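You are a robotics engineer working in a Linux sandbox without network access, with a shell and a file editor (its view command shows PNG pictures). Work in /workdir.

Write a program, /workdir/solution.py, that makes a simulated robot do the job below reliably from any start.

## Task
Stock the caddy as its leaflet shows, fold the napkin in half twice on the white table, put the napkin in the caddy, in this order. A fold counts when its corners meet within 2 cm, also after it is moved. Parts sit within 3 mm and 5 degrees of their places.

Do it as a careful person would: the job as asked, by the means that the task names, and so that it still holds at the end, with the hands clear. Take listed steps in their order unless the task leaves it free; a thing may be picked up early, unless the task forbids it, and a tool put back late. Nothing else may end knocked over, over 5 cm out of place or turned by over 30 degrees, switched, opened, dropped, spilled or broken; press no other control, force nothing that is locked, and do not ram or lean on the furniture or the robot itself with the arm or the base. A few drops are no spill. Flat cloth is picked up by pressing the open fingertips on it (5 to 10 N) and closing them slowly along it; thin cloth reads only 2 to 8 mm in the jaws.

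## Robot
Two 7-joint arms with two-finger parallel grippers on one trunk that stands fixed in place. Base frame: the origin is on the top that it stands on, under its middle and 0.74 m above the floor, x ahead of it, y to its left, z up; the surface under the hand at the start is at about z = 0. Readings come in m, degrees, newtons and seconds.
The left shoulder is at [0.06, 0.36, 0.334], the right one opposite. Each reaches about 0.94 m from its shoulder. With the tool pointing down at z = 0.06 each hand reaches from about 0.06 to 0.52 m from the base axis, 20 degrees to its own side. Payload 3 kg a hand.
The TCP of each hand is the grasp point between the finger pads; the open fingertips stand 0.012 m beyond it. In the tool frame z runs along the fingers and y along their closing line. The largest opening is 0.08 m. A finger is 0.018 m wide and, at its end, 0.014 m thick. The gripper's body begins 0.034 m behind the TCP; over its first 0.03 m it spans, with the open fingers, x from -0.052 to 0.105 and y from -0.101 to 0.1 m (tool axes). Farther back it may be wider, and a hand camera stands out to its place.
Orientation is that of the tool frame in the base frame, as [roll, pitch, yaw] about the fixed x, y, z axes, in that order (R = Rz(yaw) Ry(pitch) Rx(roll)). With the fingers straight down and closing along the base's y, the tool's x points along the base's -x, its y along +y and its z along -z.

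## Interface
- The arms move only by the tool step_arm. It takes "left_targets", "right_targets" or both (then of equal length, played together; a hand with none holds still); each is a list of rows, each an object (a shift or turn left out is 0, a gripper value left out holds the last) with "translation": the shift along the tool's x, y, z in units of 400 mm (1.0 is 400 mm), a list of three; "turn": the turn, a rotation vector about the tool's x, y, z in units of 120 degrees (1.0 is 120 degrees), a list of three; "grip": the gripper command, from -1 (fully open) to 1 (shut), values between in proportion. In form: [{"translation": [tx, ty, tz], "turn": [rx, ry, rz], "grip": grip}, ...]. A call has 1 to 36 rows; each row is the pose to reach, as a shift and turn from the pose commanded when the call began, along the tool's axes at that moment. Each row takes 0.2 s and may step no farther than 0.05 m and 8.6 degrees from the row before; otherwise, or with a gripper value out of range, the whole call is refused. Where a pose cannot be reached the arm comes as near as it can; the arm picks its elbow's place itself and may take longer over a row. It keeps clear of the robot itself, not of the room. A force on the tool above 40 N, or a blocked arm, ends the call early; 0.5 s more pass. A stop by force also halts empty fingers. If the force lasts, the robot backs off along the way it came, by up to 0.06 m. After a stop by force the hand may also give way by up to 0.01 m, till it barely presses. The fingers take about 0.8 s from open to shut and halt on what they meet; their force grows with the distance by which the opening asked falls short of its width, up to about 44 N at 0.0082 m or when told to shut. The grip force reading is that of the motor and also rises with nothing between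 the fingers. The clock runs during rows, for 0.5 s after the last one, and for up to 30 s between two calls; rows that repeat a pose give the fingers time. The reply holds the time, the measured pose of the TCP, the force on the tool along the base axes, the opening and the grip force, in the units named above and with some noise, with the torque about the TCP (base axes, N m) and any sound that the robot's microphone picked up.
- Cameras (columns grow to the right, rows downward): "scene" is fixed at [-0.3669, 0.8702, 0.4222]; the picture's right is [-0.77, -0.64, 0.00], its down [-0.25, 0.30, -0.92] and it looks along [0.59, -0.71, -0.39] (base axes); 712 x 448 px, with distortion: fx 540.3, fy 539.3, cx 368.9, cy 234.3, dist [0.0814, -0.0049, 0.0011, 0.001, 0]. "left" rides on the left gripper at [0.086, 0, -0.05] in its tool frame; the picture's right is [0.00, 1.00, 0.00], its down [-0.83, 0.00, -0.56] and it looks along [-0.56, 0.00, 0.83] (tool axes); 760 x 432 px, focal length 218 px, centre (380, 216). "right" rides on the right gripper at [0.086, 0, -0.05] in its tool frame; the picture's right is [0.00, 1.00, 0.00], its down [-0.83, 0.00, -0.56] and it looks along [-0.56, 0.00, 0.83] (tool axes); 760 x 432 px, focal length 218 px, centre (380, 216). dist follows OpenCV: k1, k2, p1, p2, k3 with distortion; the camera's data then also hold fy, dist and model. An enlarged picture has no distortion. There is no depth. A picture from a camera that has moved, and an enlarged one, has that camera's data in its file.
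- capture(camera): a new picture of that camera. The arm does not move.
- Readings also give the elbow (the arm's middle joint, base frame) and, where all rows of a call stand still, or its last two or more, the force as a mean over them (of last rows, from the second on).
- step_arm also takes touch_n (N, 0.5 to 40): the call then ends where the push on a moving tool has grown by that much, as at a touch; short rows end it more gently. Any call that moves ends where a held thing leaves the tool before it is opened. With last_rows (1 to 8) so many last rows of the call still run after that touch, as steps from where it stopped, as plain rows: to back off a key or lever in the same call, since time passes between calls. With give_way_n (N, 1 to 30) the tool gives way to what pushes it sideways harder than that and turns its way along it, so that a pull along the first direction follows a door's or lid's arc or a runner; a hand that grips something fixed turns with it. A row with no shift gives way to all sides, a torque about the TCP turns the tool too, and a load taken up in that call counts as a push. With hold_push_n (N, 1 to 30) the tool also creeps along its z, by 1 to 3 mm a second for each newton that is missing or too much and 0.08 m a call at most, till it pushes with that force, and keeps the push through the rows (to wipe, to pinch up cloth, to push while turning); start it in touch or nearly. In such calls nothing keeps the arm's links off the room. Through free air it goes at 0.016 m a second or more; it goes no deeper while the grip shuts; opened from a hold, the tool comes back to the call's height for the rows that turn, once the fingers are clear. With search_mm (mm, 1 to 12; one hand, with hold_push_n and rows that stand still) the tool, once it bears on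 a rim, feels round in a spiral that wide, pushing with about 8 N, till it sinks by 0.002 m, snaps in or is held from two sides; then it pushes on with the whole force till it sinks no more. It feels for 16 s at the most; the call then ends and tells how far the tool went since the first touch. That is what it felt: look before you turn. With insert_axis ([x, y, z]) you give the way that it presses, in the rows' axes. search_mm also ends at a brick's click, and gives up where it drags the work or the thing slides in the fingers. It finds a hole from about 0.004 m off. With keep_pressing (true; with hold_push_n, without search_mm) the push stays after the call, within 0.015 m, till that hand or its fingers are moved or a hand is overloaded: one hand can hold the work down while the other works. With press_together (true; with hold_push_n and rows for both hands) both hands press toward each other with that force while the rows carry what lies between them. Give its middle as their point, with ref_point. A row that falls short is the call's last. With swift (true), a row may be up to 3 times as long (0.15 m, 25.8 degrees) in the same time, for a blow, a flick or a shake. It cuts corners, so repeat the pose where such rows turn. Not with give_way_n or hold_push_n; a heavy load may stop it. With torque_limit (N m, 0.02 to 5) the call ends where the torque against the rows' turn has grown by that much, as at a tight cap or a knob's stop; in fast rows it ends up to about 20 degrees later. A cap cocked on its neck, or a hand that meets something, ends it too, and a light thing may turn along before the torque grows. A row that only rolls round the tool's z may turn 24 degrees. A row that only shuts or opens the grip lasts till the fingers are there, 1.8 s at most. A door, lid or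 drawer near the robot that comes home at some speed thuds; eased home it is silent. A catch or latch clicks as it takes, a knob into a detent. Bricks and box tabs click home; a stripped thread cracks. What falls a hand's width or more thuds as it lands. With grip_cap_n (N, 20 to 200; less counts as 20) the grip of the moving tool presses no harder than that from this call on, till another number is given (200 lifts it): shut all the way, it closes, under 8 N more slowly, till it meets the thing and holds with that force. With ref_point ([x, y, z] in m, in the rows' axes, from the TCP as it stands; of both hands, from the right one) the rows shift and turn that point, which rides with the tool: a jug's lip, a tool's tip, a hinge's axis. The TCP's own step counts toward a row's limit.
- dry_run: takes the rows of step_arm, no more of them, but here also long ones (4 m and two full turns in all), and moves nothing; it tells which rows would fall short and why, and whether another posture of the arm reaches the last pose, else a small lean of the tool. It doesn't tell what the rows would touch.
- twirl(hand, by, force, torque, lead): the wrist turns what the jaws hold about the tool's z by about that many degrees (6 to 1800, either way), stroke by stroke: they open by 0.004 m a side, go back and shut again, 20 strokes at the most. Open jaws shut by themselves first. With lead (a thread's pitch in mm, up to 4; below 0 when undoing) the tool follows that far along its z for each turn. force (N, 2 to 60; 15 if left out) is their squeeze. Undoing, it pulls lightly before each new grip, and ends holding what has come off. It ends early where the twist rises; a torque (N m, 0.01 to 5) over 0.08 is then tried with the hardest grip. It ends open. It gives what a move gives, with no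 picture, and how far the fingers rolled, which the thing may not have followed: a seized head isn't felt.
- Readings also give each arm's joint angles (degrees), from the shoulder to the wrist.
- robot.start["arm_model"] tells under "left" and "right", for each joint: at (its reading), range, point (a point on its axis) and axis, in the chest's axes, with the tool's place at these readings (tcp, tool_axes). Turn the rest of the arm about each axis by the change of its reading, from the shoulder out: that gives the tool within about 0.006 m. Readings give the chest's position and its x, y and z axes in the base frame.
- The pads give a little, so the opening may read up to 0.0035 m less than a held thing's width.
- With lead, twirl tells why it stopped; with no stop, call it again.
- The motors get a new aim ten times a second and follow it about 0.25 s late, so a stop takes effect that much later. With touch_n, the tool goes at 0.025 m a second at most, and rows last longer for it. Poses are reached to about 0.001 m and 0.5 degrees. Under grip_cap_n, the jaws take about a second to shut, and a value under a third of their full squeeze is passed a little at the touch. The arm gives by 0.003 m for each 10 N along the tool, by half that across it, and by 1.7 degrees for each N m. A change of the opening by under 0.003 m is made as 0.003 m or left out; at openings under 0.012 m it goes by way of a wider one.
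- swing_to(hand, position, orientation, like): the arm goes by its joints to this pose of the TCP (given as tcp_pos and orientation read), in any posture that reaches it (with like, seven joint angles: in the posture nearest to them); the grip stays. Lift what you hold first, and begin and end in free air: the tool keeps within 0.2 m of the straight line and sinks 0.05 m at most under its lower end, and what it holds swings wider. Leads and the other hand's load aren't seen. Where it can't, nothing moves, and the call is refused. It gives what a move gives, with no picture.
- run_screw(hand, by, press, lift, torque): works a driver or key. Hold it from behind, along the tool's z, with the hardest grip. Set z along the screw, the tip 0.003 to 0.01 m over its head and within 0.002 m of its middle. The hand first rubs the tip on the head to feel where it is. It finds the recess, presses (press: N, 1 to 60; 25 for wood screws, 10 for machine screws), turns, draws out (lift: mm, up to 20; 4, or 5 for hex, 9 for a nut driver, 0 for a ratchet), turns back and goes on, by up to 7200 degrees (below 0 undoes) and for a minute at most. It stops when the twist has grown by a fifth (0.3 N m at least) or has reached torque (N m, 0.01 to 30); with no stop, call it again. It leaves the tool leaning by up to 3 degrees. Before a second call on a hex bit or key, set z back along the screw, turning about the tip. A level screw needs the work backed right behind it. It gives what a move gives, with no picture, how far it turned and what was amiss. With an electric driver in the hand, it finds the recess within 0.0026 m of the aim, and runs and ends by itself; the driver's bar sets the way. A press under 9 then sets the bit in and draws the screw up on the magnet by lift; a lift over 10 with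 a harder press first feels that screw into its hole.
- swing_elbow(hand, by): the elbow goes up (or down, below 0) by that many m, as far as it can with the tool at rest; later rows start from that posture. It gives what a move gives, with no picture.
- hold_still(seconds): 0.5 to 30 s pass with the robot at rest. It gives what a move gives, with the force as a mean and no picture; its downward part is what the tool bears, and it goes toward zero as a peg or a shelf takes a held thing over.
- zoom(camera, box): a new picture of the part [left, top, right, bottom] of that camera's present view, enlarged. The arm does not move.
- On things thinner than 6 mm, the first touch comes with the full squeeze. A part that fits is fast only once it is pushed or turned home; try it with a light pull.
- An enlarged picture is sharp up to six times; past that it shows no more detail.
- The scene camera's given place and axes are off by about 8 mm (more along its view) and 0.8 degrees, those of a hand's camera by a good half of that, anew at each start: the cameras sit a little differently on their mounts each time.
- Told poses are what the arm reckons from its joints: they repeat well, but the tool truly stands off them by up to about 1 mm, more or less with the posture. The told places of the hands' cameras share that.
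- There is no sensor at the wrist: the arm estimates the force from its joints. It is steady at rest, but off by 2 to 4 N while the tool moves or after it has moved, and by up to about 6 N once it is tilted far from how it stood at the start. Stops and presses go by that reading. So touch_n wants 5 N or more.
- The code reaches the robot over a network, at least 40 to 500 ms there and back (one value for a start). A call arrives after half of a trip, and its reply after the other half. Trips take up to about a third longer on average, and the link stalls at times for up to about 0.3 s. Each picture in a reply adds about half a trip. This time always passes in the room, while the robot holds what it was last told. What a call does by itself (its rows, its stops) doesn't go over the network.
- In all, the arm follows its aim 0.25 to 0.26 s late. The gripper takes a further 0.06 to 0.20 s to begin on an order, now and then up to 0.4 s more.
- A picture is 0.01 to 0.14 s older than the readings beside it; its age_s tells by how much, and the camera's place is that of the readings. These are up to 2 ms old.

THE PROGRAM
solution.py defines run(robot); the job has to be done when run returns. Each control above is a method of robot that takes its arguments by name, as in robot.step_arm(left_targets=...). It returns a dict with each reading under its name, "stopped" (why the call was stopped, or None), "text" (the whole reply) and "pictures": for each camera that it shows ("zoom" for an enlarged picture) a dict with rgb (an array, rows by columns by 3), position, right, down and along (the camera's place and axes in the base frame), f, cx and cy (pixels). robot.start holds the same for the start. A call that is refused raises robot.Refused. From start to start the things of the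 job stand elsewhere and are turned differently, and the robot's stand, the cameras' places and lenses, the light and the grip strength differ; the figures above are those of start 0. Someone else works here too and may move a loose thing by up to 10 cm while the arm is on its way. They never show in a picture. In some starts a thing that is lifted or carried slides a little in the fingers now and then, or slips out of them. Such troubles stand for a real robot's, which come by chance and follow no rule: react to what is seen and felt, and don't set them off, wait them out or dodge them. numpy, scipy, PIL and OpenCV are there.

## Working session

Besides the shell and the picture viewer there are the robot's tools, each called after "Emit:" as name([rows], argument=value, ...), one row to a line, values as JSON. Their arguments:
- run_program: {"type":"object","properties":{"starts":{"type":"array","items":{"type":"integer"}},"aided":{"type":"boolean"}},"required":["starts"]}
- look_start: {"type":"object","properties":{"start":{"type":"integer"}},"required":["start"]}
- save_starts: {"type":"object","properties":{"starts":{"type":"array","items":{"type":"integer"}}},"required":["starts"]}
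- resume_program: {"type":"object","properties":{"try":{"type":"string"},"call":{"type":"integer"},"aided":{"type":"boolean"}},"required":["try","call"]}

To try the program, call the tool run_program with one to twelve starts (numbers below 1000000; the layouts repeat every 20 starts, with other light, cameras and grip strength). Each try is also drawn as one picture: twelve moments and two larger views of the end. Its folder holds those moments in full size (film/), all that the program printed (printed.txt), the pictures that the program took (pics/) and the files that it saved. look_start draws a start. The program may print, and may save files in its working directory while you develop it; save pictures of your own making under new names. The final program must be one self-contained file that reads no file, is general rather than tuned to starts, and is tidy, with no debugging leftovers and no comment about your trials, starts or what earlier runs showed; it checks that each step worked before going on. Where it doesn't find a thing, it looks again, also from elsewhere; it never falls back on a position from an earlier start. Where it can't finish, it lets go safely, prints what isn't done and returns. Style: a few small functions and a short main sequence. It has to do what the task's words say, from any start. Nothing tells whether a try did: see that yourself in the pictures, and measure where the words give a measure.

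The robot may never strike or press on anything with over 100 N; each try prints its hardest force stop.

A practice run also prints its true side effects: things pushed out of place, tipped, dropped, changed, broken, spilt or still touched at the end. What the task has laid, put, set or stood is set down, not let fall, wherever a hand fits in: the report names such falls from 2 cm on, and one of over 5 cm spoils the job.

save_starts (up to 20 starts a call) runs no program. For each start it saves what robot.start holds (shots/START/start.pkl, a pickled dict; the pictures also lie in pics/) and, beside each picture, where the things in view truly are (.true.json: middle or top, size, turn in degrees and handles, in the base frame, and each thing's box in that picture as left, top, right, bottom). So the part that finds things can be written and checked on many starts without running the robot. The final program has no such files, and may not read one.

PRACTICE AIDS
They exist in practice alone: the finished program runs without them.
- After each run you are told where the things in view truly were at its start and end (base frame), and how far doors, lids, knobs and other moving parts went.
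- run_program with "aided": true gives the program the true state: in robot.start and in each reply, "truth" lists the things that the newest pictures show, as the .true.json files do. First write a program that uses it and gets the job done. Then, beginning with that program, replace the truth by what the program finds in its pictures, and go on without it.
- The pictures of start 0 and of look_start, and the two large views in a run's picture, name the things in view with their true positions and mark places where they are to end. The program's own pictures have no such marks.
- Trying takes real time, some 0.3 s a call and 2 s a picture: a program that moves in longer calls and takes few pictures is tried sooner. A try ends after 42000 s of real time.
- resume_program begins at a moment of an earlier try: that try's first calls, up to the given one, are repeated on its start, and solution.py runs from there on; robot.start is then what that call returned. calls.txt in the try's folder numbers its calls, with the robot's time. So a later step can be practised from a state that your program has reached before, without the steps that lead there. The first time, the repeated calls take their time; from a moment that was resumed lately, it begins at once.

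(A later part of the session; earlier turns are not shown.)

```bash
cd /workdir; cat src/10_motion.py; cat src/60_cloth.py
```

```text
"""Stocks the table caddy as its leaflet shows, folds the napkin in half twice and lays it in the caddy."""
from collections import namedtuple
from contextlib import suppress
from itertools import product

import cv2
import numpy as np
from scipy import ndimage
from scipy.optimize import least_squares
from scipy.spatial.distance import cdist
from scipy.spatial.transform import Rotation

SIDE = {"left": 1, "right": -1}
UP = np.array([0.0, 0.0, 1.0])
WIDEST = 0.08
FLIP = Rotation.from_euler("y", 180, degrees=True)


class Trouble(Exception):
    """A step did not work."""


def at(spot, z):
    return np.array([spot[0], spot[1], z], float)


def towards(degrees):
    angle = np.radians(degrees)
    return np.stack([np.cos(angle), np.sin(angle)], -1)


def heading(vector):
    return np.degrees(np.arctan2(vector[1], vector[0]))


def length(vector):
    return np.linalg.norm(vector, axis=-1)


def wrapped(degrees, middle=0.0, period=360.0):
    return (degrees - middle + period / 2) % period - period / 2 + middle


# ---------------------------------------------------------------- arms

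class Pose(namedtuple("Pose", "x y z yaw tilt lean", defaults=(0.0, 0.0))):
    """Fingers down. Yaw 0 has the camera on the robot's side, tilt raises the camera, lean tips the hand sideways."""

    @property
    def place(self):
        return np.array(self[:3])

    @property
    def spot(self):
        return np.array(self[:2])

    @property
    def turn(self):
        return Rotation.from_euler("xyz", [self.lean, self.tilt, self.yaw], degrees=True) * FLIP

    def height(self, z):
        return self._replace(z=z)

    def shifted(self, across=(0.0, 0.0), up=0.0):
        return self._replace(x=self.x + across[0], y=self.y + across[1], z=self.z + up)

    def leaning(self, bearing, angle):
        """The same place and yaw, with the wrist tipped by that angle towards the bearing."""
        tilt, lean = angle * towards(self.yaw - bearing)
        return self._replace(tilt=tilt, lean=lean)


class Linkage:
    """One arm's kinematics, to tell beforehand what posture a move leads to."""

    def __init__(self, hand, start):
        self.side = SIDE[hand]
        self.model = {key: np.array(value) for key, value in start["arm_model"][hand].items()}
        self.chest = np.array(start["chest position"]), np.array(start["chest axes"]).T
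        self.shoulder = (self.chest[0] + self.chest[1] @ self.model["point"][0])[:2]

    def forward(self, joints):
        model, (shift, turn), axes, points = self.model, self.chest, [], []
        spins = Rotation.from_rotvec(model["axis"] * (joints - model["at"])[:, None], degrees=True).as_matrix()
        for axis, point, spin in zip(model["axis"], model["point"], spins):
            axes.append(turn @ axis)
            points.append(turn @ point + shift)
            shift, turn = shift + turn @ (point - spin @ point), turn @ spin
        return turn @ model["tcp"] + shift, turn @ model["tool_axes"].T, np.array(axes), np.array(points)

    def solve(self, joints, pose, rounds=3):
        joints, place, turn = np.array(joints, float), pose.place, pose.turn.as_matrix()
        for _ in range(rounds):
            tcp, tool, axes, points = self.forward(joints)
            miss = np.r_[place - tcp, Rotation.from_matrix(turn @ tool.T).as_rotvec()]
            slope = np.vstack([np.cross(axes, tcp - points).T, axes.T])
            step = np.degrees(slope.T @ np.linalg.solve(slope @ slope.T + 1e-5 * np.eye(6), miss))
            joints += step / max(1.0, np.abs(step).max() / 20)
        return joints

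    def middle_yaw(self, spot):
        return heading(spot - self.shoulder) + self.side * self.model["range"][6].mean()

    def unwound(self, pose):
        """The same pose with its yaw counted the way round that the wrist can turn."""
        return pose._replace(yaw=wrapped(pose.yaw, self.middle_yaw(pose.spot)))

    def easy_posture(self, pose):
        """Joint angles for a pose with the elbow straight up."""
        pose, bearing = self.unwound(pose), heading(pose.spot - self.shoulder)
        joints = np.array([-self.side * bearing, 10, 0, 120, 0, 50, self.side * (pose.yaw - bearing)])
        for _ in range(4):
            joints[0], joints[2] = joints[0] + joints[2] / 2, joints[2] / 2
            joints = self.solve(joints, pose, 5)
        return joints

    def follows(self, joints, poses, spare=0.5):
        """Whether the arm gets through the poses with its joints off their ends and its elbow tucked in."""
        low, high = self.model["range"].T
        for pose in poses:
            joints = self.solve(joints, pose)
            tcp, _, _, points = self.forward(joints)
            if (length(tcp - pose.place) > 0.003 or min(*(joints - low), *(high - joints)) < spare
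                    or self.side * (points[3][1] - self.shoulder[1]) > 0.17):
                return False
        return True


def between(routes, speed=0.2, ease=1):
    """Cuts routes of equally many poses, one for each hand, into rows. Changes of pace take ease rows."""
    routes = np.array(routes, float).swapaxes(0, 1)
    rows = [routes[0]] * (ease - 1)
    for first, last in zip(routes, routes[1:]):
        step = last - first
        count = int(max(length(step[:, :3]).max() / (0.2 * speed), length(step[:, 3:]).max() / 7.5)) + 1
        rows += [first + step * (row + 1) / count for row in range(count)]
    rows += [routes[-1]] * (ease - 1)
    rows = [np.mean(rows[row:row + ease], 0) for row in range(len(rows) - ease + 1)]
    return [[Pose(*pose) for pose in track] for track in np.swapaxes(rows, 0, 1)]


class Arms:
    """The robot's controls in base coordinates, with its newest readings."""

    def __init__(self, robot):
        self.robot = robot
        self.now = dict(robot.start)
        self.links = {hand: Linkage(hand, robot.start) for hand in SIDE}
        self.mount = np.zeros(6)
        self.failed_spots = []

    def call(self, name, **arguments):
        try:
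            reply = getattr(self.robot, name)(**arguments)
        except self.robot.Refused as refusal:
            raise Trouble(f"{name} was refused: {refusal}") from None
        self.now.update(reply)
        return reply

    def pose(self, hand):
        turn = Rotation.from_euler("xyz", self.now[hand + "_orientation"], degrees=True)
        lean, tilt, yaw = (turn * FLIP).as_euler("xyz", degrees=True)
        return self.links[hand].unwound(Pose(*self.now[hand + "_tcp_pos"], yaw, tilt, lean))

    def gap(self, hand):
        return self.now[hand + "_finger_gap"]

    def rows(self, hand, poses, gaps):
        here = self.pose(hand)
        back = here.turn.inv()
        rows = [{"translation": (back.apply(pose.place - here.place) / 0.4).tolist(),
                 "turn": ((back * pose.turn).as_rotvec(degrees=True) / 120).tolist()} for pose in poses]
        for row, gap in zip(rows, gaps):
            row["grip"] = float(np.clip(1 - 2 * gap / WIDEST, -1, 1))
        return rows

    def prepare(self, hand, track):
        """Makes sure that the arm can follow the track, if need be by raising an elbow that has drifted aside."""
        if not self.links[hand].follows(self.now[hand + "_joint angles"], track):
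            self.call("swing_elbow", hand=hand, by=0.1)
            print('   elbow',hand,np.round(self.now[hand + "_joint angles"]).astype(int).tolist()) #DEBUG
            if not self.links[hand].follows(self.now[hand + "_joint angles"], track):
                raise Trouble(f"the {hand} arm cannot make a move safely")

    def travel(self, routes, speed=0.2, ease=1, gap=None, **options):
        """Takes the hands together through their poses on straight lines."""
        if not routes:
            return None
        lines = [[self.pose(hand), *map(self.links[hand].unwound, route)] for hand, route in routes.items()]
        tracks = dict(zip(routes, between(lines, speed, ease)))
        for hand, track in tracks.items():
            self.prepare(hand, track)
        for first in range(0, len(track), 36):
            reply = self.call("step_arm", **options, **{
                hand + "_targets": self.rows(hand, track[first:first + 36], [] if gap is None else [gap])
                for hand, track in tracks.items()})
            if "out of reach" in reply["text"] or reply["stopped"] and "touch_n" not in options:
                raise Trouble(f"a move ended early: {reply['stopped'] or 'out of reach'}")
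            if reply["stopped"]:
                break
        return reply

    def move(self, hand, *route, **options):
        return self.travel({hand: route}, **options)

    def settle(self, hand, *route, **options):
        """A move that takes out what the arm falls short by at its end."""
        if len(route) > 1 or length(self.pose(hand).place - route[0].place) > 0.002:
            self.move(hand, *route, **options)
        for _ in range(2):
            if length(self.pose(hand).spot - route[-1].spot) > 0.0004:
                self.move(hand, route[-1])

    def swing(self, hand, pose):
        """Goes through free air by the joints, which also brings the elbow back up."""
        self.call("swing_to", hand=hand, position=pose.place.tolist(),
                  orientation=pose.turn.as_euler("xyz", degrees=True).tolist(),
                  like=self.links[hand].easy_posture(pose).tolist())
        if length(self.pose(hand).place - pose.place) > 0.01:
            raise Trouble(f"the {hand} arm did not get where it was sent")

    def grip(self, hands, gaps, shifts=0.0, rises=0.0, **options):
        """Works the jaws, a row for each gap, with a small move of the hand to go with each."""
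        moves = list(zip(np.broadcast_to(shifts, (len(gaps), 2)), np.broadcast_to(rises, len(gaps))))
        return self.call("step_arm", **options, **{
            hand + "_targets": self.rows(hand, [self.pose(hand).shifted(*move) for move in moves], gaps)
            for hand in hands})


# ---------------------------------------------------------------- handling the napkin

# The part of the table that both hands reach, the heading along which they draw the cloth side by side,
# and the bounds that they keep to while they work on it.
BENCH, AHEAD = np.array([0.38, -0.135]), 40
BOUNDS = np.float32([(0.12, -0.2), (0.3, -0.4), (0.78, -0.4), (0.78, -0.06), (0.54, -0.045), (0.54, 0.165), (0.12, 0.165)])
BENCH_AXES = towards(np.array([AHEAD, AHEAD + 90]))
ASIDE = {"left": Pose(0.33, 0.14, 0.25, -45), "right": Pose(0.5, -0.5, 0.24, 0)}
OVERVIEW = Pose(0.51, -0.21, 0.29, 0, 30)
SKIM, PLEAT, HANG = 0.019, 0.049, 0.145
OPEN_HAND = hand_points(WIDEST)


def bench(ahead, left):
    return BENCH + (ahead, left) @ BENCH_AXES


def see_napkin(arms):
    arms.swing("right", OVERVIEW)
    return Napkin(Chart(look(arms, BENCH, 0.28, 0), BENCH, 0.3, 0.002))


def eased(arms, hand, grasp):
    """Near its own shoulder an arm cannot press lightly, so the wrist is tipped away from it as far as needed."""
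    outward = grasp.spot - arms.links[hand].shoulder
    tilt = 280 * max(0.432 - length(outward), 0) / np.cos(np.radians(grasp.yaw - heading(outward)))
    return grasp._replace(tilt=tilt)


def clear_of_left(arms, grasp):
    """Whether the right hand and forearm would keep off the left hand."""
    left, forearm = arms.pose("left"), np.linspace(arms.links["right"].shoulder, grasp.spot)
    hands = [pose.place + pose.turn.apply(OPEN_HAND) for pose in (left, grasp)]
    return cdist(*hands).min() > 0.05 and length(forearm - left.spot).min() > 0.115


def workable(arms, hand, grasp):
    """Whether the hand has room for a pinch, at a spot where none has just failed."""
    links = arms.links[hand]
    spots = (grasp.place + grasp.turn.apply(OPEN_HAND))[:, :2]
    return (-14 < grasp.tilt < 37 and length(grasp.spot - links.shoulder) < 0.76
            and abs(wrapped(grasp.yaw - links.middle_yaw(grasp.spot))) < 155
            and all(length(grasp.spot - spot) > 0.05 for spot in arms.failed_spots[-4:])
            and all(cv2.pointPolygonTest(BOUNDS, spot, False) > 0 for spot in spots)
            and (arms.gap("left") > 0.03 or clear_of_left(arms, grasp)))


def first_workable(arms, hand, napkin, grasps):
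    grasps = (eased(arms, hand, grasp) for grasp in grasps if napkin.bears(grasp))
    return next((grasp for grasp in grasps if workable(arms, hand, grasp)), None)


def check_hold(arms, hands):
    if not all(0.0011 < arms.gap(hand) < 0.02 for hand in hands):
        raise Trouble("the napkin is not between the fingers")


def shut(arms, hands, rise=0.0):
    """Eases off the table and shuts the jaws. Where the cloth halts them early, they bite again."""
    gap = max(map(arms.gap, hands))
    arms.grip(hands, [gap, gap, gap / 2, 0], rises=rise)
    for wider in (0.004, 0.004, 0.008):
        loose = [hand for hand in hands if arms.now[hand + "_grasp_force"] < 13 or arms.gap(hand) > 0.006]
        if loose:
            print('   reshut',[(h,arms.gap(h),arms.now[h+'_grasp_force']) for h in loose]) #DEBUG
            arms.grip(loose, [max(map(arms.gap, loose)) + wider])
            arms.grip(loose, [0])
    print('   pinch',*[(h,vu(arms.pose(h).spot),round(arms.pose(h).yaw),round(arms.pose(h).tilt),arms.gap(h),round(arms.now[h+'_grasp_force'])) for h in hands],round(arms.now['time_s'])) #DEBUG
    check_hold(arms, hands)


def stroke(arms, hands, widths, push, pinning=(0.0, 0.0)):
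    """Works the jaws through the widths with the fingertips pressed on the cloth. The pinning finger stays put."""
    gaps = [widths[0]] * 5
    for width in widths[1:]:
        gaps += [*np.linspace(gaps[-1], width, int(abs(gaps[-1] - width) / 0.0036) + 2)[1:]]
    shifts, down = np.outer(gaps[0] - np.array(gaps), pinning) / 2, arms.pose([*hands][-1]).turn.inv().apply(-UP)
    stopped = arms.grip(hands, gaps, shifts, hold_push_n=push, insert_axis=down.tolist())["stopped"]
    if stopped and "left the tool" not in stopped:
        raise Trouble(f"a pinch ended early: {stopped}")
    return stopped


def skim(arms, grasps):
    arms.travel({hand: [grasp.height(SKIM + abs(grasp.tilt) / 10000)] for hand, grasp in grasps.items()})


def gather(arms, grasps, wide, push=8, **options):
    """Pushes up a pleat and takes hold of it."""
    skim(arms, grasps)
    for _ in range(3):
        stopped = stroke(arms, grasps, (wide, 0.013), push, **options)
        wide = max(map(arms.gap, grasps))
        if wide < 0.022:
            break
    shut(arms, grasps, 0.0015 + 0.0003 * push * (not stopped))


def hover(arms, grasps, gap):
    if None in grasps.values():
        raise Trouble("the napkin cannot be handled where it lies")
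    for hand, grasp in grasps.items():
        arms.swing(hand, grasp.height(0.13))
    arms.travel({hand: [grasp.height(0.045)] for hand, grasp in grasps.items()}, gap=gap)


def pinch(arms, grasps, **options):
    arms.failed_spots += [grasp.spot for grasp in grasps.values() if grasp]
    hover(arms, grasps, PLEAT)
    gather(arms, grasps, PLEAT, **options)
    arms.failed_spots.clear()


def lift(arms, poses):
    arms.travel({hand: [arms.pose(hand).shifted(up=0.06), pose] for hand, pose in poses.items()}, speed=0.16, ease=3)


def trail(arms, ends, bearing, steps, **options):
    """Moves the cloth along the bearing by steps that are given as distances behind and above the ends."""
    arms.travel({hand: [end.shifted(-back * towards(bearing), up) for back, up in steps]
                 for hand, end in ends.items()}, **options)
    check_hold(arms, ends)


def lay_halves(arms, ends, bearing, hang=HANG):
    """Lays down cloth that hangs in two halves. A calm, shallow landing keeps their hems from tucking under."""
    trail(arms, ends, bearing, [(hang + 0.09, hang + 0.03)], speed=0.14, ease=3)
    landing = [(hang + 0.08, hang + 0.01), (hang - 0.03, hang - 0.03), (0.02, 0.012), (0, 0)]
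    trail(arms, ends, bearing, landing, speed=0.11, ease=3)
    cz(arms,'landed') #DEBUG
    lay_over(arms, SIDE, bearing, 0.05)


def span(arms):
    return length(arms.pose("left").place - arms.pose("right").place)


def abreast(arms, middle, z, bearing, apart):
    """Where both hands get when they move as one, to face the bearing on either side of a spot."""
    turn = wrapped(bearing + 90 - heading(arms.pose("left").spot - arms.pose("right").spot))
    return {hand: Pose(*(middle + side * apart / 2 * towards(bearing + 90)), z, arms.pose(hand).yaw + turn)
            for hand, side in SIDE.items()}


def lay_taut(arms, z, releasing):
    """Pulls the cloth taut between the hands, swings its lower edge out and draws it towards the robot."""
    aloft = bench(0.085, -0.01), 0.35, AHEAD
    lift(arms, abreast(arms, *aloft, max(span(arms) - 0.015, 0.2)))
    check_hold(arms, SIDE)
    arms.travel({hand: [pose] for hand, pose in abreast(arms, *aloft, 0.44).items()}, speed=0.02, touch_n=7)
    print('   taut %.3f'%span(arms),[round(float(arms.now[h+'_ft_force'][:2]@BENCH_AXES[1])) for h in SIDE]) #DEBUG
    apart = span(arms) - 0.007
    slant = np.interp(apart, (0.305, 0.335), (0, 1))
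    bearing, hang = AHEAD + 18 * slant, 0.265 - 0.05 * slant
    end = bench(0.11 * slant - 0.115, -0.167 - 0.075 * slant) + apart / 2 * towards(bearing + 90)
    landing = [(hang, hang + 0.04), (hang - 0.04, hang - 0.025), (0.02, 0.012), (0, 0)]
    trail(arms, abreast(arms, end, max(z, 0.022 + 0.03 * slant), bearing, apart), bearing + 180, landing, speed=0.18)
    lay_over(arms, releasing, bearing + 180, 0.035)
    let_go(arms, releasing)


def lay_over(arms, hands, bearing, sweep):
    """The jaws open, and the rear finger tips the standing pleat over ahead."""
    shifts = np.outer([0.005, 0.015, 0.025, (0.015 + sweep) / 2, sweep], towards(bearing))
    arms.grip(hands, [0.02, 0.04, 0.04, 0.04, 0.04], shifts, [0, 0, 0.002, 0.008, 0.02])


def let_go(arms, hands):
    """Sets down what the hands hold and raises them."""
    holding = [hand for hand in hands if arms.gap(hand) < 0.03]
    astray = {hand: arms.pose(hand) for hand in holding if max(arms.pose(hand)[1:3]) > 0.08}
    with suppress(Trouble):
        arms.travel({hand: [pose._replace(y=min(pose.y, 0.05), z=0.06)] for hand, pose in astray.items()}, speed=0.12)
    if holding:
        arms.grip(holding, [0.04], rises=0.004)
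    low = {hand: arms.pose(hand) for hand in hands if arms.pose(hand).z < 0.12}
    outward = np.clip(max([0, *((BENCH - pose.spot) @ BENCH_AXES[0] - 0.05 for pose in low.values())]), 0, 0.08)
    arms.travel({hand: [pose.height(0.05)] for hand, pose in low.items() if pose.z < 0.04})
    with suppress(Trouble):
        arms.travel({hand: [pose.shifted(up=0.04), pose.shifted(outward * BENCH_AXES[0]).height(0.15)]
                     for hand, pose in low.items()}, gap=WIDEST)


def stand_back(arms):
    """Frees both hands and takes the left one out of the picture."""
    let_go(arms, SIDE)
    way = ASIDE["left"].spot - arms.pose("left").spot
    with suppress(Trouble):
        if span(arms) < 0.2:
            arms.move("left", arms.pose("left").shifted(0.45 * way, 0.03))
    if length(arms.pose("left").place - ASIDE["left"].place) > 0.01:
        arms.swing("left", ASIDE["left"])


def edge_grasps(hand, edges, score):
    """Pinches that close along the outline, the best first."""
    return [Pose(*(edge.spot + 0.015 * towards(edge.inward)), 0, wrapped(edge.inward, -60 * SIDE[hand], 180))
            for edge in sorted(edges, key=score, reverse=True)]


def draw_out(arms, heaped):
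    """Trails the cloth over the table from the left hand. A heap first hangs, so that its lowest corner comes last."""
    yaw = AHEAD - 90
    route = [arms.pose("left").height(0.07)]
    if heaped:
        far = Pose(*bench(0.01, -0.165), 0.475, yaw).leaning(AHEAD + 90, 25)
        arms.move("left", route.pop().height(0.13), far.shifted(0.015 * BENCH_AXES[1]))
        arms.move("left", far, speed=0.01)
    route += [Pose(*bench(0.115, 0.22), 0.09, yaw), Pose(*bench(0.135, 0.27), 0.08, yaw - 20)]
    arms.move("left", *route, speed=0.14)
    check_hold(arms, ["left"])


def first_hold(arms, napkin):
    """A corner for the left hand, the leftmost one if the cloth lies open, or else an outlying piece of hem."""
    pull = BENCH_AXES[1] * (0 if napkin.heaped else 3)
    corners = [Pose(*(tip.spot + depth * towards(tip.inward)), 0, tip.inward + turn)
               for tip in sorted(napkin.tips(), key=lambda tip: -tip.merit - tip.spot @ pull) if tip.merit > 0.2
               for depth, turn in product((0.04, 0.052), (0, 180))]
    hems = edge_grasps("left", napkin.edges(), lambda edge: edge.merit + 2 * length(edge.spot - napkin.middle))
    return first_workable(arms, "left", napkin, corners + hems)


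def second_hold(arms, napkin):
    """A piece of hem by a corner next to the held one. Near the opposite corner, the halves would hang together."""
    held = arms.pose("left").spot
    farthest = min(length(napkin.outline - held).max() - 0.07, CLOTH)
    corners = [tip.spot for tip in napkin.tips() if tip.merit > 0.3 and 0.22 < length(tip.spot - held) < farthest]

    def score(edge):
        away = length(edge.spot - held)
        by_corner = any(length(edge.spot - corner) < 0.06 for corner in corners)
        return edge.merit + 0.3 * by_corner - 5 * max(away - farthest, 0.24 - away, 0)

    edges = [edge for edge in napkin.edges() if length(edge.spot - held) > 0.215]
    return first_workable(arms, "right", napkin, edge_grasps("right", edges, score))


def shake_out(arms, napkin):
    """The left hand keeps a corner while the right one tries hems, till the cloth falls open between them."""
    arms.swing("right", ASIDE["right"])
    pinch(arms, {"left": first_hold(arms, napkin)})
    draw_out(arms, napkin.heaped)
    arms.failed_spots.append(arms.pose("left").spot)
    for laid in range(3):
        napkin = see_napkin(arms)
        if laid and not napkin.heaped:
            return
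        pinch(arms, {"right": second_hold(arms, napkin)})
        lay_taut(arms, 0.05, ["right"])


def side_holds(arms, napkin):
    """A pinch for each hand at the ends of a long straight side that faces away from the robot, if there is one."""
    for right, left in napkin.sides():
        bearing, grasps = heading(left - right), {}
        for hand, end in (("right", right), ("left", left)):
            spots = napkin.nearest(end - SIDE[hand] * np.arange(0.016, 0.12, 0.004)[:, None] * towards(bearing))
            grasps[hand] = first_workable(arms, hand, napkin, [
                Pose(*(spot + 0.034 * towards(bearing + 90)), 0, bearing - 180) for spot in spots])
        if (all(grasps.values()) and abs(wrapped(bearing - AHEAD - 80)) < 40
                and length(grasps["left"].spot - grasps["right"].spot) > 0.205):
            return grasps
    return None


def shape(napkin, ahead, across, stray):
    """The napkin's corners, if it lies as a rectangle with its sides in those ranges, else None."""
    corners = napkin.frame(AHEAD)
    sides, (least, most) = length(np.roll(corners, -1, 0) - corners), np.transpose([ahead, across] * 2)
    strays = [*length(napkin.nearest(corners) - corners),
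              *(abs(cv2.pointPolygonTest(np.float32(corners), spot, True)) for spot in napkin.outline)]
    if (sides>least-0.05).all(): print('   shape',np.round(1000*sides).astype(int).tolist(),np.round(1000*np.array(strays[:4])).astype(int).tolist(),round(1000*max(strays[4:])),'dg',round(1000*float(np.diff(length(corners[:2]-corners[2:]))[0]))) #DEBUG
    return corners if np.all((least < sides) & (sides < most)) and max(strays) < stray else None


def lying(arms, ahead, across, stray):
    """Stands back and gives the napkin's corners, provided that it has that shape."""
    stand_back(arms)
    corners = shape(see_napkin(arms), ahead, across, stray)
    if corners is None:
        raise Trouble("the napkin does not lie straight")
    return corners


def spread(arms):
    """Shakes the napkin out, then smooths it by one hem and by the opposite one till it lies square."""
    smoothed = 0
    for _ in range(14):
        stand_back(arms)
        napkin = see_napkin(arms)
        if smoothed >= 2 and shape(napkin, (0.278, 0.335), (0.316, 0.342), 0.008 + 0.002 * smoothed) is not None:
            return napkin
        if arms.now['time_s']>GIVE_UP: raise RuntimeError('no spread') #DEBUG
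        grasps = None if napkin.heaped or smoothed > 4 else side_holds(arms, napkin)
        with suppress(Trouble):
            if grasps:
                pinch(arms, grasps)
                lay_taut(arms, 0.022, SIDE)
                smoothed += 1
            else:
                smoothed = 0
                shake_out(arms, napkin)
    raise Trouble("the napkin would not lie open")


def square_up(arms, napkin):
    """Strokes the napkin outwards along its shorter diagonal, so that its halves will match."""
    corners = napkin.frame(AHEAD)
    skew = (corners[2] - corners[1]) @ (corners[1:3].sum(0) - corners[::3].sum(0))
    print('   skew %.1f'%np.degrees(skew/0.33/0.59)) #DEBUG
    tips = dict(zip(("right", "left"), corners[1::2] if skew > 0 else corners[::2]))
    way, ends = towards(heading(tips["left"] - tips["right"])), {}
    for hand, tip in tips.items():
        spots = tip - SIDE[hand] * np.outer(np.arange(0.05, 0.15, 0.005), way)
        ends[hand] = first_workable(arms, hand, napkin, [
            Pose(*spot, 0, heading(spot - arms.links[hand].shoulder)) for spot in spots])
    hover(arms, ends, 0.032)
    skim(arms, {hand: end.shifted(-SIDE[hand] * 0.014 * way) for hand, end in ends.items()})
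    arms.travel({hand: [arms.pose(hand)] * 6 + [end.height(arms.pose(hand).z)] for hand, end in ends.items()},
                speed=0.012, hold_push_n=8)
    cz(arms,'ironed'); print('   ',[arms.now[h+'_ft_force'] for h in SIDE]) #DEBUG


def fold_first(arms, corners):
    """Lifted by the middles of two opposite hems, the napkin hangs in halves and is laid down so."""
    grasps = {}
    for hand, near, far in (("right", *corners[:2]), ("left", *corners[:1:-1])):
        along, left = towards(heading(far - near) + np.array([0, 90]))
        grasp = Pose(*(far - CLOTH / 2 * along - SIDE[hand] * 0.014 * left), 0, heading(-left))
        grasps[hand] = eased(arms, hand, grasp)
    pinch(arms, grasps)
    apart = span(arms) + 0.003
    lift(arms, abreast(arms, bench(0.03, -0.025), HANG + 0.05, AHEAD, apart))
    shot(arms,'hang1') #DEBUG
    lay_halves(arms, abreast(arms, bench(-0.072, -0.022), 0.022, AHEAD, apart), AHEAD + 180)


def raise_ridge(arms, crease, hem):
    """The left hand puckers the crease and pinches the hems, pressing hard so that the lower layer comes along."""
    arms.swing("left", crease.height(0.13))
    arms.move("left", crease, gap=PLEAT)
    skim(arms, {"left": crease})
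    stroke(arms, ["left"], (PLEAT, 0.029), 8)
    cz(arms,'crease') #DEBUG
    arms.move("left", crease, hem, gap=0.05)
    gather(arms, {"left": hem}, 0.05, 20)


def fold_second(arms, corners):
    """A ridge is raised across the middle, at the first crease and at the hems, and both hands lift it."""
    bearing = heading(corners[2:].sum(0) - corners[:2].sum(0)) - 90
    along, left = towards(bearing + np.array([0, 90]))
    hem = Pose(*(corners[1:3].mean(0) - 0.028 * along), 0.045, bearing, 33)
    crease = Pose(*(hem.spot - 0.125 * along), 0.017, bearing)
    arms.move("right", crease.shifted(0.03 * along - 0.24 * left, 0.17), gap=0.04)
    raise_ridge(arms, crease.height(hem.z), hem)
    shot(arms,'pinch2','left'); cz(arms,'hem') #DEBUG
    over = crease.shifted(-0.016 * along, 0.028)
    arms.move("right", over.shifted(-0.08 * left, 0.015), over, crease.shifted(-0.008 * along, 0.012))
    arms.move("right", crease, speed=0.08)
    shut(arms, ["right"])
    cz(arms,'both') #DEBUG
    ends = {"left": Pose(*bench(0.065, -0.115), 0.023, AHEAD, 33), "right": Pose(*bench(-0.06, -0.115), 0.02, AHEAD)}
    lift(arms, {hand: end.shifted(0.12 * left, HANG + 0.03) for hand, end in ends.items()})
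    shot(arms,'hang2'); cz(arms,'hang') #DEBUG
    lay_halves(arms, ends, AHEAD - 90)


def stow(arms, corners, caddy):
    """Takes the folded napkin by its second crease and draws it low over the caddy's rim into the tray."""
    yaw = heading(corners[1] - corners[0])
    inward = towards(yaw + 90)
    grasp = Pose(*(corners[:2].mean(0) + 0.01 * inward), 0, yaw, 20)
    pinch(arms, {"right": grasp}, pinning=inward)
    shot(arms,'pinch3') #DEBUG
    gate = Pose(*caddy.spot(TRAY_MIDDLE + (-0.015, 0.17)), 0.062, caddy.angle - 18, 20)
    inside = Pose(*caddy.spot(TRAY_MIDDLE + (0, -0.01)), 0.062, caddy.angle, 20, -8)
    end = Pose(*caddy.spot(TRAY_MIDDLE + (0, -0.04)), 0.035, caddy.angle, 20, -14)
    arms.move("right", grasp.height(0.03), gate, speed=0.07)
    shot(arms,'gate') #DEBUG
    if DRY: arms.move('right',gate.height(0.04)); lay_over(arms,['right'],-90,0.035); return stand_back(arms) #DEBUG
    arms.move("right", inside, speed=0.07)
    shot(arms,'inside') #DEBUG
    arms.move("right", end, speed=0.07)
    shot(arms,'end') #DEBUG
    check_hold(arms, ["right"])
    lay_over(arms, ["right"], caddy.angle - 90, 0.025)
    arms.move("right", arms.pose("right").shifted(up=0.05), end.height(0.2))
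```

```bash
cd /workdir; cat src/20_sight.py src/30_parts.py src/35_partsight.py
```

```text
# ---------------------------------------------------------------- sight

EYE = np.array([0.086, 0.0, -0.05])
EYE_AXES = np.array([[0.0, 1.0, 0.0], [-0.827, 0.0, -0.562], [-0.562, 0.0, 0.827]])
FOCAL, FRAME = 218, np.array([760, 432])


class View:
    """A hand camera's picture. The mount is the camera's shift and turn from its told pose, in its own axes."""

    def __init__(self, picture, mount):
        self.rgb = np.asarray(picture["rgb"], np.float32)
        self.white = np.median(self.rgb[self.rgb[..., 2] >= np.percentile(self.rgb[..., 2], 85)], 0)
        self.told = np.array(picture["position"]), np.array([picture[key] for key in ("right", "down", "along")])
        self.focal, self.centre = picture["f"], np.array([picture["cx"], picture["cy"]])
        self.remount(mount)

    def remount(self, mount):
        place, axes = self.told
        self.place = place + mount[:3] @ axes
        self.axes = Rotation.from_rotvec(mount[3:]).as_matrix() @ axes

    def pixels(self, points):
        seen = (points - self.place) @ self.axes.T
        return seen[..., :2] / np.maximum(seen[..., 2:], 1e-3) * self.focal + self.centre

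    def spots(self, pixels, z):
        """Where the rays through these pixels meet a level plane."""
        rays = (pixels - self.centre) / self.focal @ self.axes[:2] + self.axes[2]
        return self.place[:2] + rays[..., :2] * ((z - self.place[2]) / rays[..., 2])[..., None]


class Chart:
    """A level plane of a view redrawn from straight above, rows along x and columns along y."""

    def __init__(self, view, middle, reach, z, step=0.001):
        self.origin, self.step = np.asarray(middle) - reach, step
        count = int(2 * reach / step) + 1
        self.grid = self.origin + step * np.dstack(np.indices((count, count)))
        pixels = view.pixels(np.dstack([self.grid, np.full((count, count), z)]))
        self.rgb = cv2.remap(view.rgb, pixels.astype(np.float32), None, cv2.INTER_LINEAR)
        self.logs = np.log((cv2.GaussianBlur(self.rgb, (0, 0), 1) + 6) / (view.white + 6))

    @property
    def shades(self):
        """Red over green, green over blue and brightness, as logarithms that are zero for white."""
        return np.dstack([-np.diff(self.logs), self.logs[..., 1]])

    def outline(self, mask):
        contours, _ = cv2.findContours(mask.astype(np.uint8), cv2.RETR_EXTERNAL, cv2.CHAIN_APPROX_NONE)
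        return self.origin + self.step * max(contours, key=cv2.contourArea)[:, 0, ::-1]

    def read(self, layer, spots):
        cells = np.clip(np.round((spots - self.origin) / self.step).astype(int), 0, len(layer) - 1)
        return layer[cells[..., 0], cells[..., 1]]


def disc(radius):
    return cv2.getStructuringElement(cv2.MORPH_ELLIPSE, (2 * radius + 1,) * 2)


def opened(mask, radius):
    return cv2.morphologyEx(mask.astype(np.uint8), cv2.MORPH_OPEN, disc(radius))


def closed(mask, radius):
    return cv2.morphologyEx(mask.astype(np.uint8), cv2.MORPH_CLOSE, disc(radius))


def look(arms, middle, reach, z):
    """The right hand's picture of a level disc, enlarged as far as that allows."""
    pose = arms.pose("right")
    rim = np.array([at(middle + reach * way, z) for way in towards(np.arange(0, 360, 15))])
    seen = (pose.turn.inv().apply(rim - pose.place) - EYE) @ EYE_AXES.T
    pixels = np.clip(seen[:, :2] / np.maximum(seen[:, 2:], 0.01) * FOCAL + FRAME / 2, 0, FRAME).round()
    reply = arms.call("zoom", camera="right", box=[int(edge) for edge in (*pixels.min(0), *pixels.max(0))])
    return View(reply["pictures"]["zoom"], arms.mount)


# ---------------------------------------------------------------- the caddy and its parts

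CADDY_SIZE, CADDY_TOP = np.array([0.304, 0.24]), 0.022
TRAY_SIZE, TRAY_MIDDLE, TRAY_FLOOR = np.array([0.228, 0.228]), np.array([-0.029, 0.0]), 0.006
HOLES = np.array([(0.12, 0.0864), (0.12, 0.0288), (0.12, -0.0288), (0.12, -0.0864)])

# A mark is what a thing is known by: level circles at a height above its foot, and the shade at their centre.
Mark = namedtuple("Mark", "height radii shade")
HOLE_MARKS = [Mark(0.016, (radius, radius + 0.0016), None) for radius in (0.0182, 0.0182, 0.0202, 0.0232)]
WHITE, GREY, BLACK = (0, 0, -0.4), (0.22, 0.5, -1.6), (0.15, 0.15, -2.2)
RED, AMBER, YELLOW = (1.08, 0.7, -1.8), (0.61, 1.45, -1.8), (0.29, 1.6, -0.9)

# In the leaflet's order. The seat is the height of the foot once the part is in its place.
Part = namedtuple("Part", "name radius height grip_height grip_width hole seat mark")
PARTS = [
    Part("salt shaker", 0.0175, 0.068, 0.046, 0.035, 0, TRAY_FLOOR, Mark(0.068, (0.0115, 0.0132), WHITE)),
    Part("pepper shaker", 0.0175, 0.068, 0.046, 0.035, 1, TRAY_FLOOR, Mark(0.068, (0.0115, 0.0132), GREY)),
    Part("sauce bottle", 0.0195, 0.115, 0.106, 0.017, 2, TRAY_FLOOR, Mark(0.115, (0.007, 0.0085), RED)),
    Part("honey pot", 0.0225, 0.05, 0.048, 0.045, 3, TRAY_FLOOR, Mark(0.05, (0.0185, 0.0227), AMBER)),
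    Part("honey pot lid", 0.0225, 0.029, 0.028, 0.016, 3, 0.05, Mark(0.01, (0.0227,), YELLOW)),
    Part("salt cap", 0.017, 0.015, 0.016, 0.034, 0, 0.064, Mark(0.0135, (0.017,), WHITE)),
    Part("pepper cap", 0.017, 0.015, 0.016, 0.034, 1, 0.064, Mark(0.0135, (0.017,), WHITE)),
    Part("sauce cap", 0.012, 0.018, 0.016, 0.024, 2, 0.106, Mark(0.018, (0.0115,), BLACK)),
]


class Caddy(namedtuple("Caddy", "x y angle")):
    """Its own first axis points from the tray to the row of holes."""

    @property
    def axes(self):
        return towards(np.array([self.angle, self.angle + 90]))

    @property
    def corners(self):
        return self.spot(np.array([(1, 1), (1, -1), (-1, -1), (-1, 1)]) * CADDY_SIZE / 2)

    def spot(self, own=(0.0, 0.0)):
        return self[:2] + np.asarray(own) @ self.axes

    def beyond(self, spots, size=CADDY_SIZE, middle=(0.0, 0.0)):
        return (np.abs((spots - self.spot(middle)) @ self.axes.T) - size / 2).max(-1)

    def seat(self, part):
        return at(self.spot(HOLES[part.hole]), part.seat)

    def uppermost(self, hole, placed):
        """The mark and the foot of whatever shows on top at a hole."""
        stack = [(part.mark, self.seat(part)) for part in placed if part.hole == hole]
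        return stack[-1] if stack else (HOLE_MARKS[hole], at(self.spot(HOLES[hole]), TRAY_FLOOR))


def ring_scores(chart, radii):
    """For each cell, how much of the circles round it shows as an edge; 1 is all of them."""
    slopes = np.gradient(chart.logs, axis=0) + 1j * np.gradient(chart.logs, axis=1)
    edges = (slopes ** 2).sum(-1)
    edges /= cv2.dilate(np.abs(edges), disc(2)) + 4e-4
    reach = int(max(radii) / chart.step) + 3
    around = np.arange(-reach, reach + 1)[:, None] + 1j * np.arange(-reach, reach + 1)
    weights = sum(np.exp(-(np.abs(around) - radius / chart.step) ** 2 / 0.8) for radius in radii)
    kernel = weights / weights.sum() * np.exp(2j * np.angle(around))
    return cv2.filter2D(edges.real, -1, kernel.real) + cv2.filter2D(edges.imag, -1, kernel.imag)


def pinpoint(view, mark, foot, reach):
    """The exact foot of a thing that stands within reach of the given one, and how clearly it shows."""
    chart = Chart(view, foot[:2], reach + max(mark.radii) + 0.003, foot[2] + mark.height, 0.0004)
    scores = ring_scores(chart, mark.radii) * (length(chart.grid - foot[:2]) < reach)
    peak = chart.grid[np.unravel_index(scores.argmax(), scores.shape)]
    weights = np.maximum(scores - 0.8 * scores.max(), 1e-9) * (length(chart.grid - peak) < 0.001)
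    return at(np.average(chart.grid.reshape(-1, 2), 0, weights.ravel()), foot[2]), scores.max()


def search(views, mark, foot, reach, taken):
    """The rough foot of a thing that at least two views agree on, away from the spots already taken."""
    layers = []
    for view in views:
        chart = Chart(view, foot[:2], reach + 0.03, foot[2] + mark.height)
        likeness = np.exp(-length((cv2.blur(chart.shades, (7, 7)) - mark.shade) / (0.3, 0.6, 1.2)) ** 2)
        layers.append(cv2.dilate(ring_scores(chart, mark.radii) * likeness, disc(8)))
    scores = cv2.blur(np.sort(layers, 0)[-3:-1].mean(0), (7, 7)) * (length(chart.grid - foot[:2]) < reach)
    for other in taken:
        scores[length(chart.grid - other[:2]) < 0.026] = 0
    print('     search %.2f'%scores.max(),end='') #DEBUG
    best = chart.grid[np.unravel_index(scores.argmax(), scores.shape)]
    print('/%.2f'%scores[length(chart.grid-best)>0.026].max(),end='') #DEBUG
    return at(best, foot[2]) if scores.max() > 0.11 else None


def rough_caddy(view):
    """The wooden rectangle of the right size, turned so that its holes lie on the side away from the robot."""
    chart = Chart(view, view.place[:2], 0.45, CADDY_TOP, 0.0015)
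    wood = closed(opened((chart.shades[..., :2] > (0.15, 0.3)).all(-1), 2), 3)
    patches, count = ndimage.label(opened(ndimage.binary_fill_holes(wood), 18))
    for patch in range(1, count + 1):
        middle, size, angle = cv2.minAreaRect(np.float32(chart.outline(patches == patch)))
        if np.abs(sorted(size, reverse=True) - CADDY_SIZE).max() < 0.03:
            holes = cv2.dilate(ring_scores(chart, (0.0185, 0.0205, 0.0235)), disc(8))
            ways = [Caddy(*middle, wrapped(angle + 90 * (size[0] < size[1]) + turn)) for turn in (0, 180)]
            return max(ways, key=lambda caddy: chart.read(holes, caddy.spot(HOLES)).sum())
    return None


def align(views, marks, feet, mount):
    """Finds how the camera sits on its mount and where the things stand, so that all views agree."""
    heights = feet[:, 2] + [mark.height for mark in marks]
    for reach in (0.015, 0.004):
        found = [[pinpoint(view, mark, foot, reach) for mark, foot in zip(marks, feet)] for view in views]
        pixels = [view.pixels(np.c_[[foot[:2] for foot, _ in row], heights]) for view, row in zip(views, found)]
        weights = np.clip(np.array([[score for _, score in row] for row in found]) / 0.2 - 1, 0.01, 1)[..., None]

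        def misses(guess):
            spots = guess[6:].reshape(-1, 2)
            for view in views:
                view.remount(guess[:6])
            seen = np.array([view.spots(row, heights) for view, row in zip(views, pixels)])
            row_length = length(spots[0] - spots[3]) - length(HOLES[0] - HOLES[3])
            return np.r_[(weights * (seen - spots)).ravel(), row_length, 0.05 * guess[:6]]

        guess = least_squares(misses, np.r_[mount, feet[:, :2].ravel()], loss="soft_l1", f_scale=0.0003).x
        misses(guess)
        mount, feet = guess[:6], np.c_[guess[6:].reshape(-1, 2), feet[:, 2]]
    return mount, feet


def find_caddy(arms):
    for y in (-0.42, -0.2, -0.5):
        arms.move("right", Pose(0.46, y, 0.3, 0, 30))
        caddy = rough_caddy(View(arms.call("capture", camera="right")["pictures"]["right"], arms.mount))
        if caddy:
            return caddy
    raise Trouble("the caddy is not in sight")


def survey(arms, placed, loose):
    """Turns the wrist above the caddy and gives the caddy's pose and the feet of the loose parts."""
    caddy = find_caddy(arms)
    spot, views = caddy.spot((0.015, 0)), []
    for height, reach, turns in ((0.21, 0.19, (120, 30, -60, -150)), (0.26, 0.3, (-110, -20, 70, 150))):
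        for turn in turns:
            arms.move("right", Pose(*spot, height, arms.links["right"].middle_yaw(spot) + turn))
            views.append(look(arms, caddy.spot(), reach, CADDY_TOP))
        marks, feet = map(list, zip(*(caddy.uppermost(hole, placed) for hole in range(4))))
        for part in loose:
            foot = search(views, part.mark, at(caddy.spot(), TRAY_FLOOR), reach + 0.03, feet)
            if foot is None and part == PARTS[len(placed)]:
                foot = search(views, part.mark, caddy.seat(part), 0.012, [])
            if foot is None:
                break
            marks.append(part.mark)
            feet.append(foot if caddy.beyond(foot[:2]) < 0 else at(foot, 0))
        else:
            arms.mount, feet = align(views, marks, np.array(feet), arms.mount)
            caddy = Caddy(*feet[:4, :2].mean(0), heading(feet[0] - feet[3]) - 90)
            return Caddy(*caddy.spot(-HOLES.mean(0)), caddy.angle), dict(zip(loose, feet[4:]))
    raise Trouble(f"the {part.name} is nowhere to be seen standing")
```

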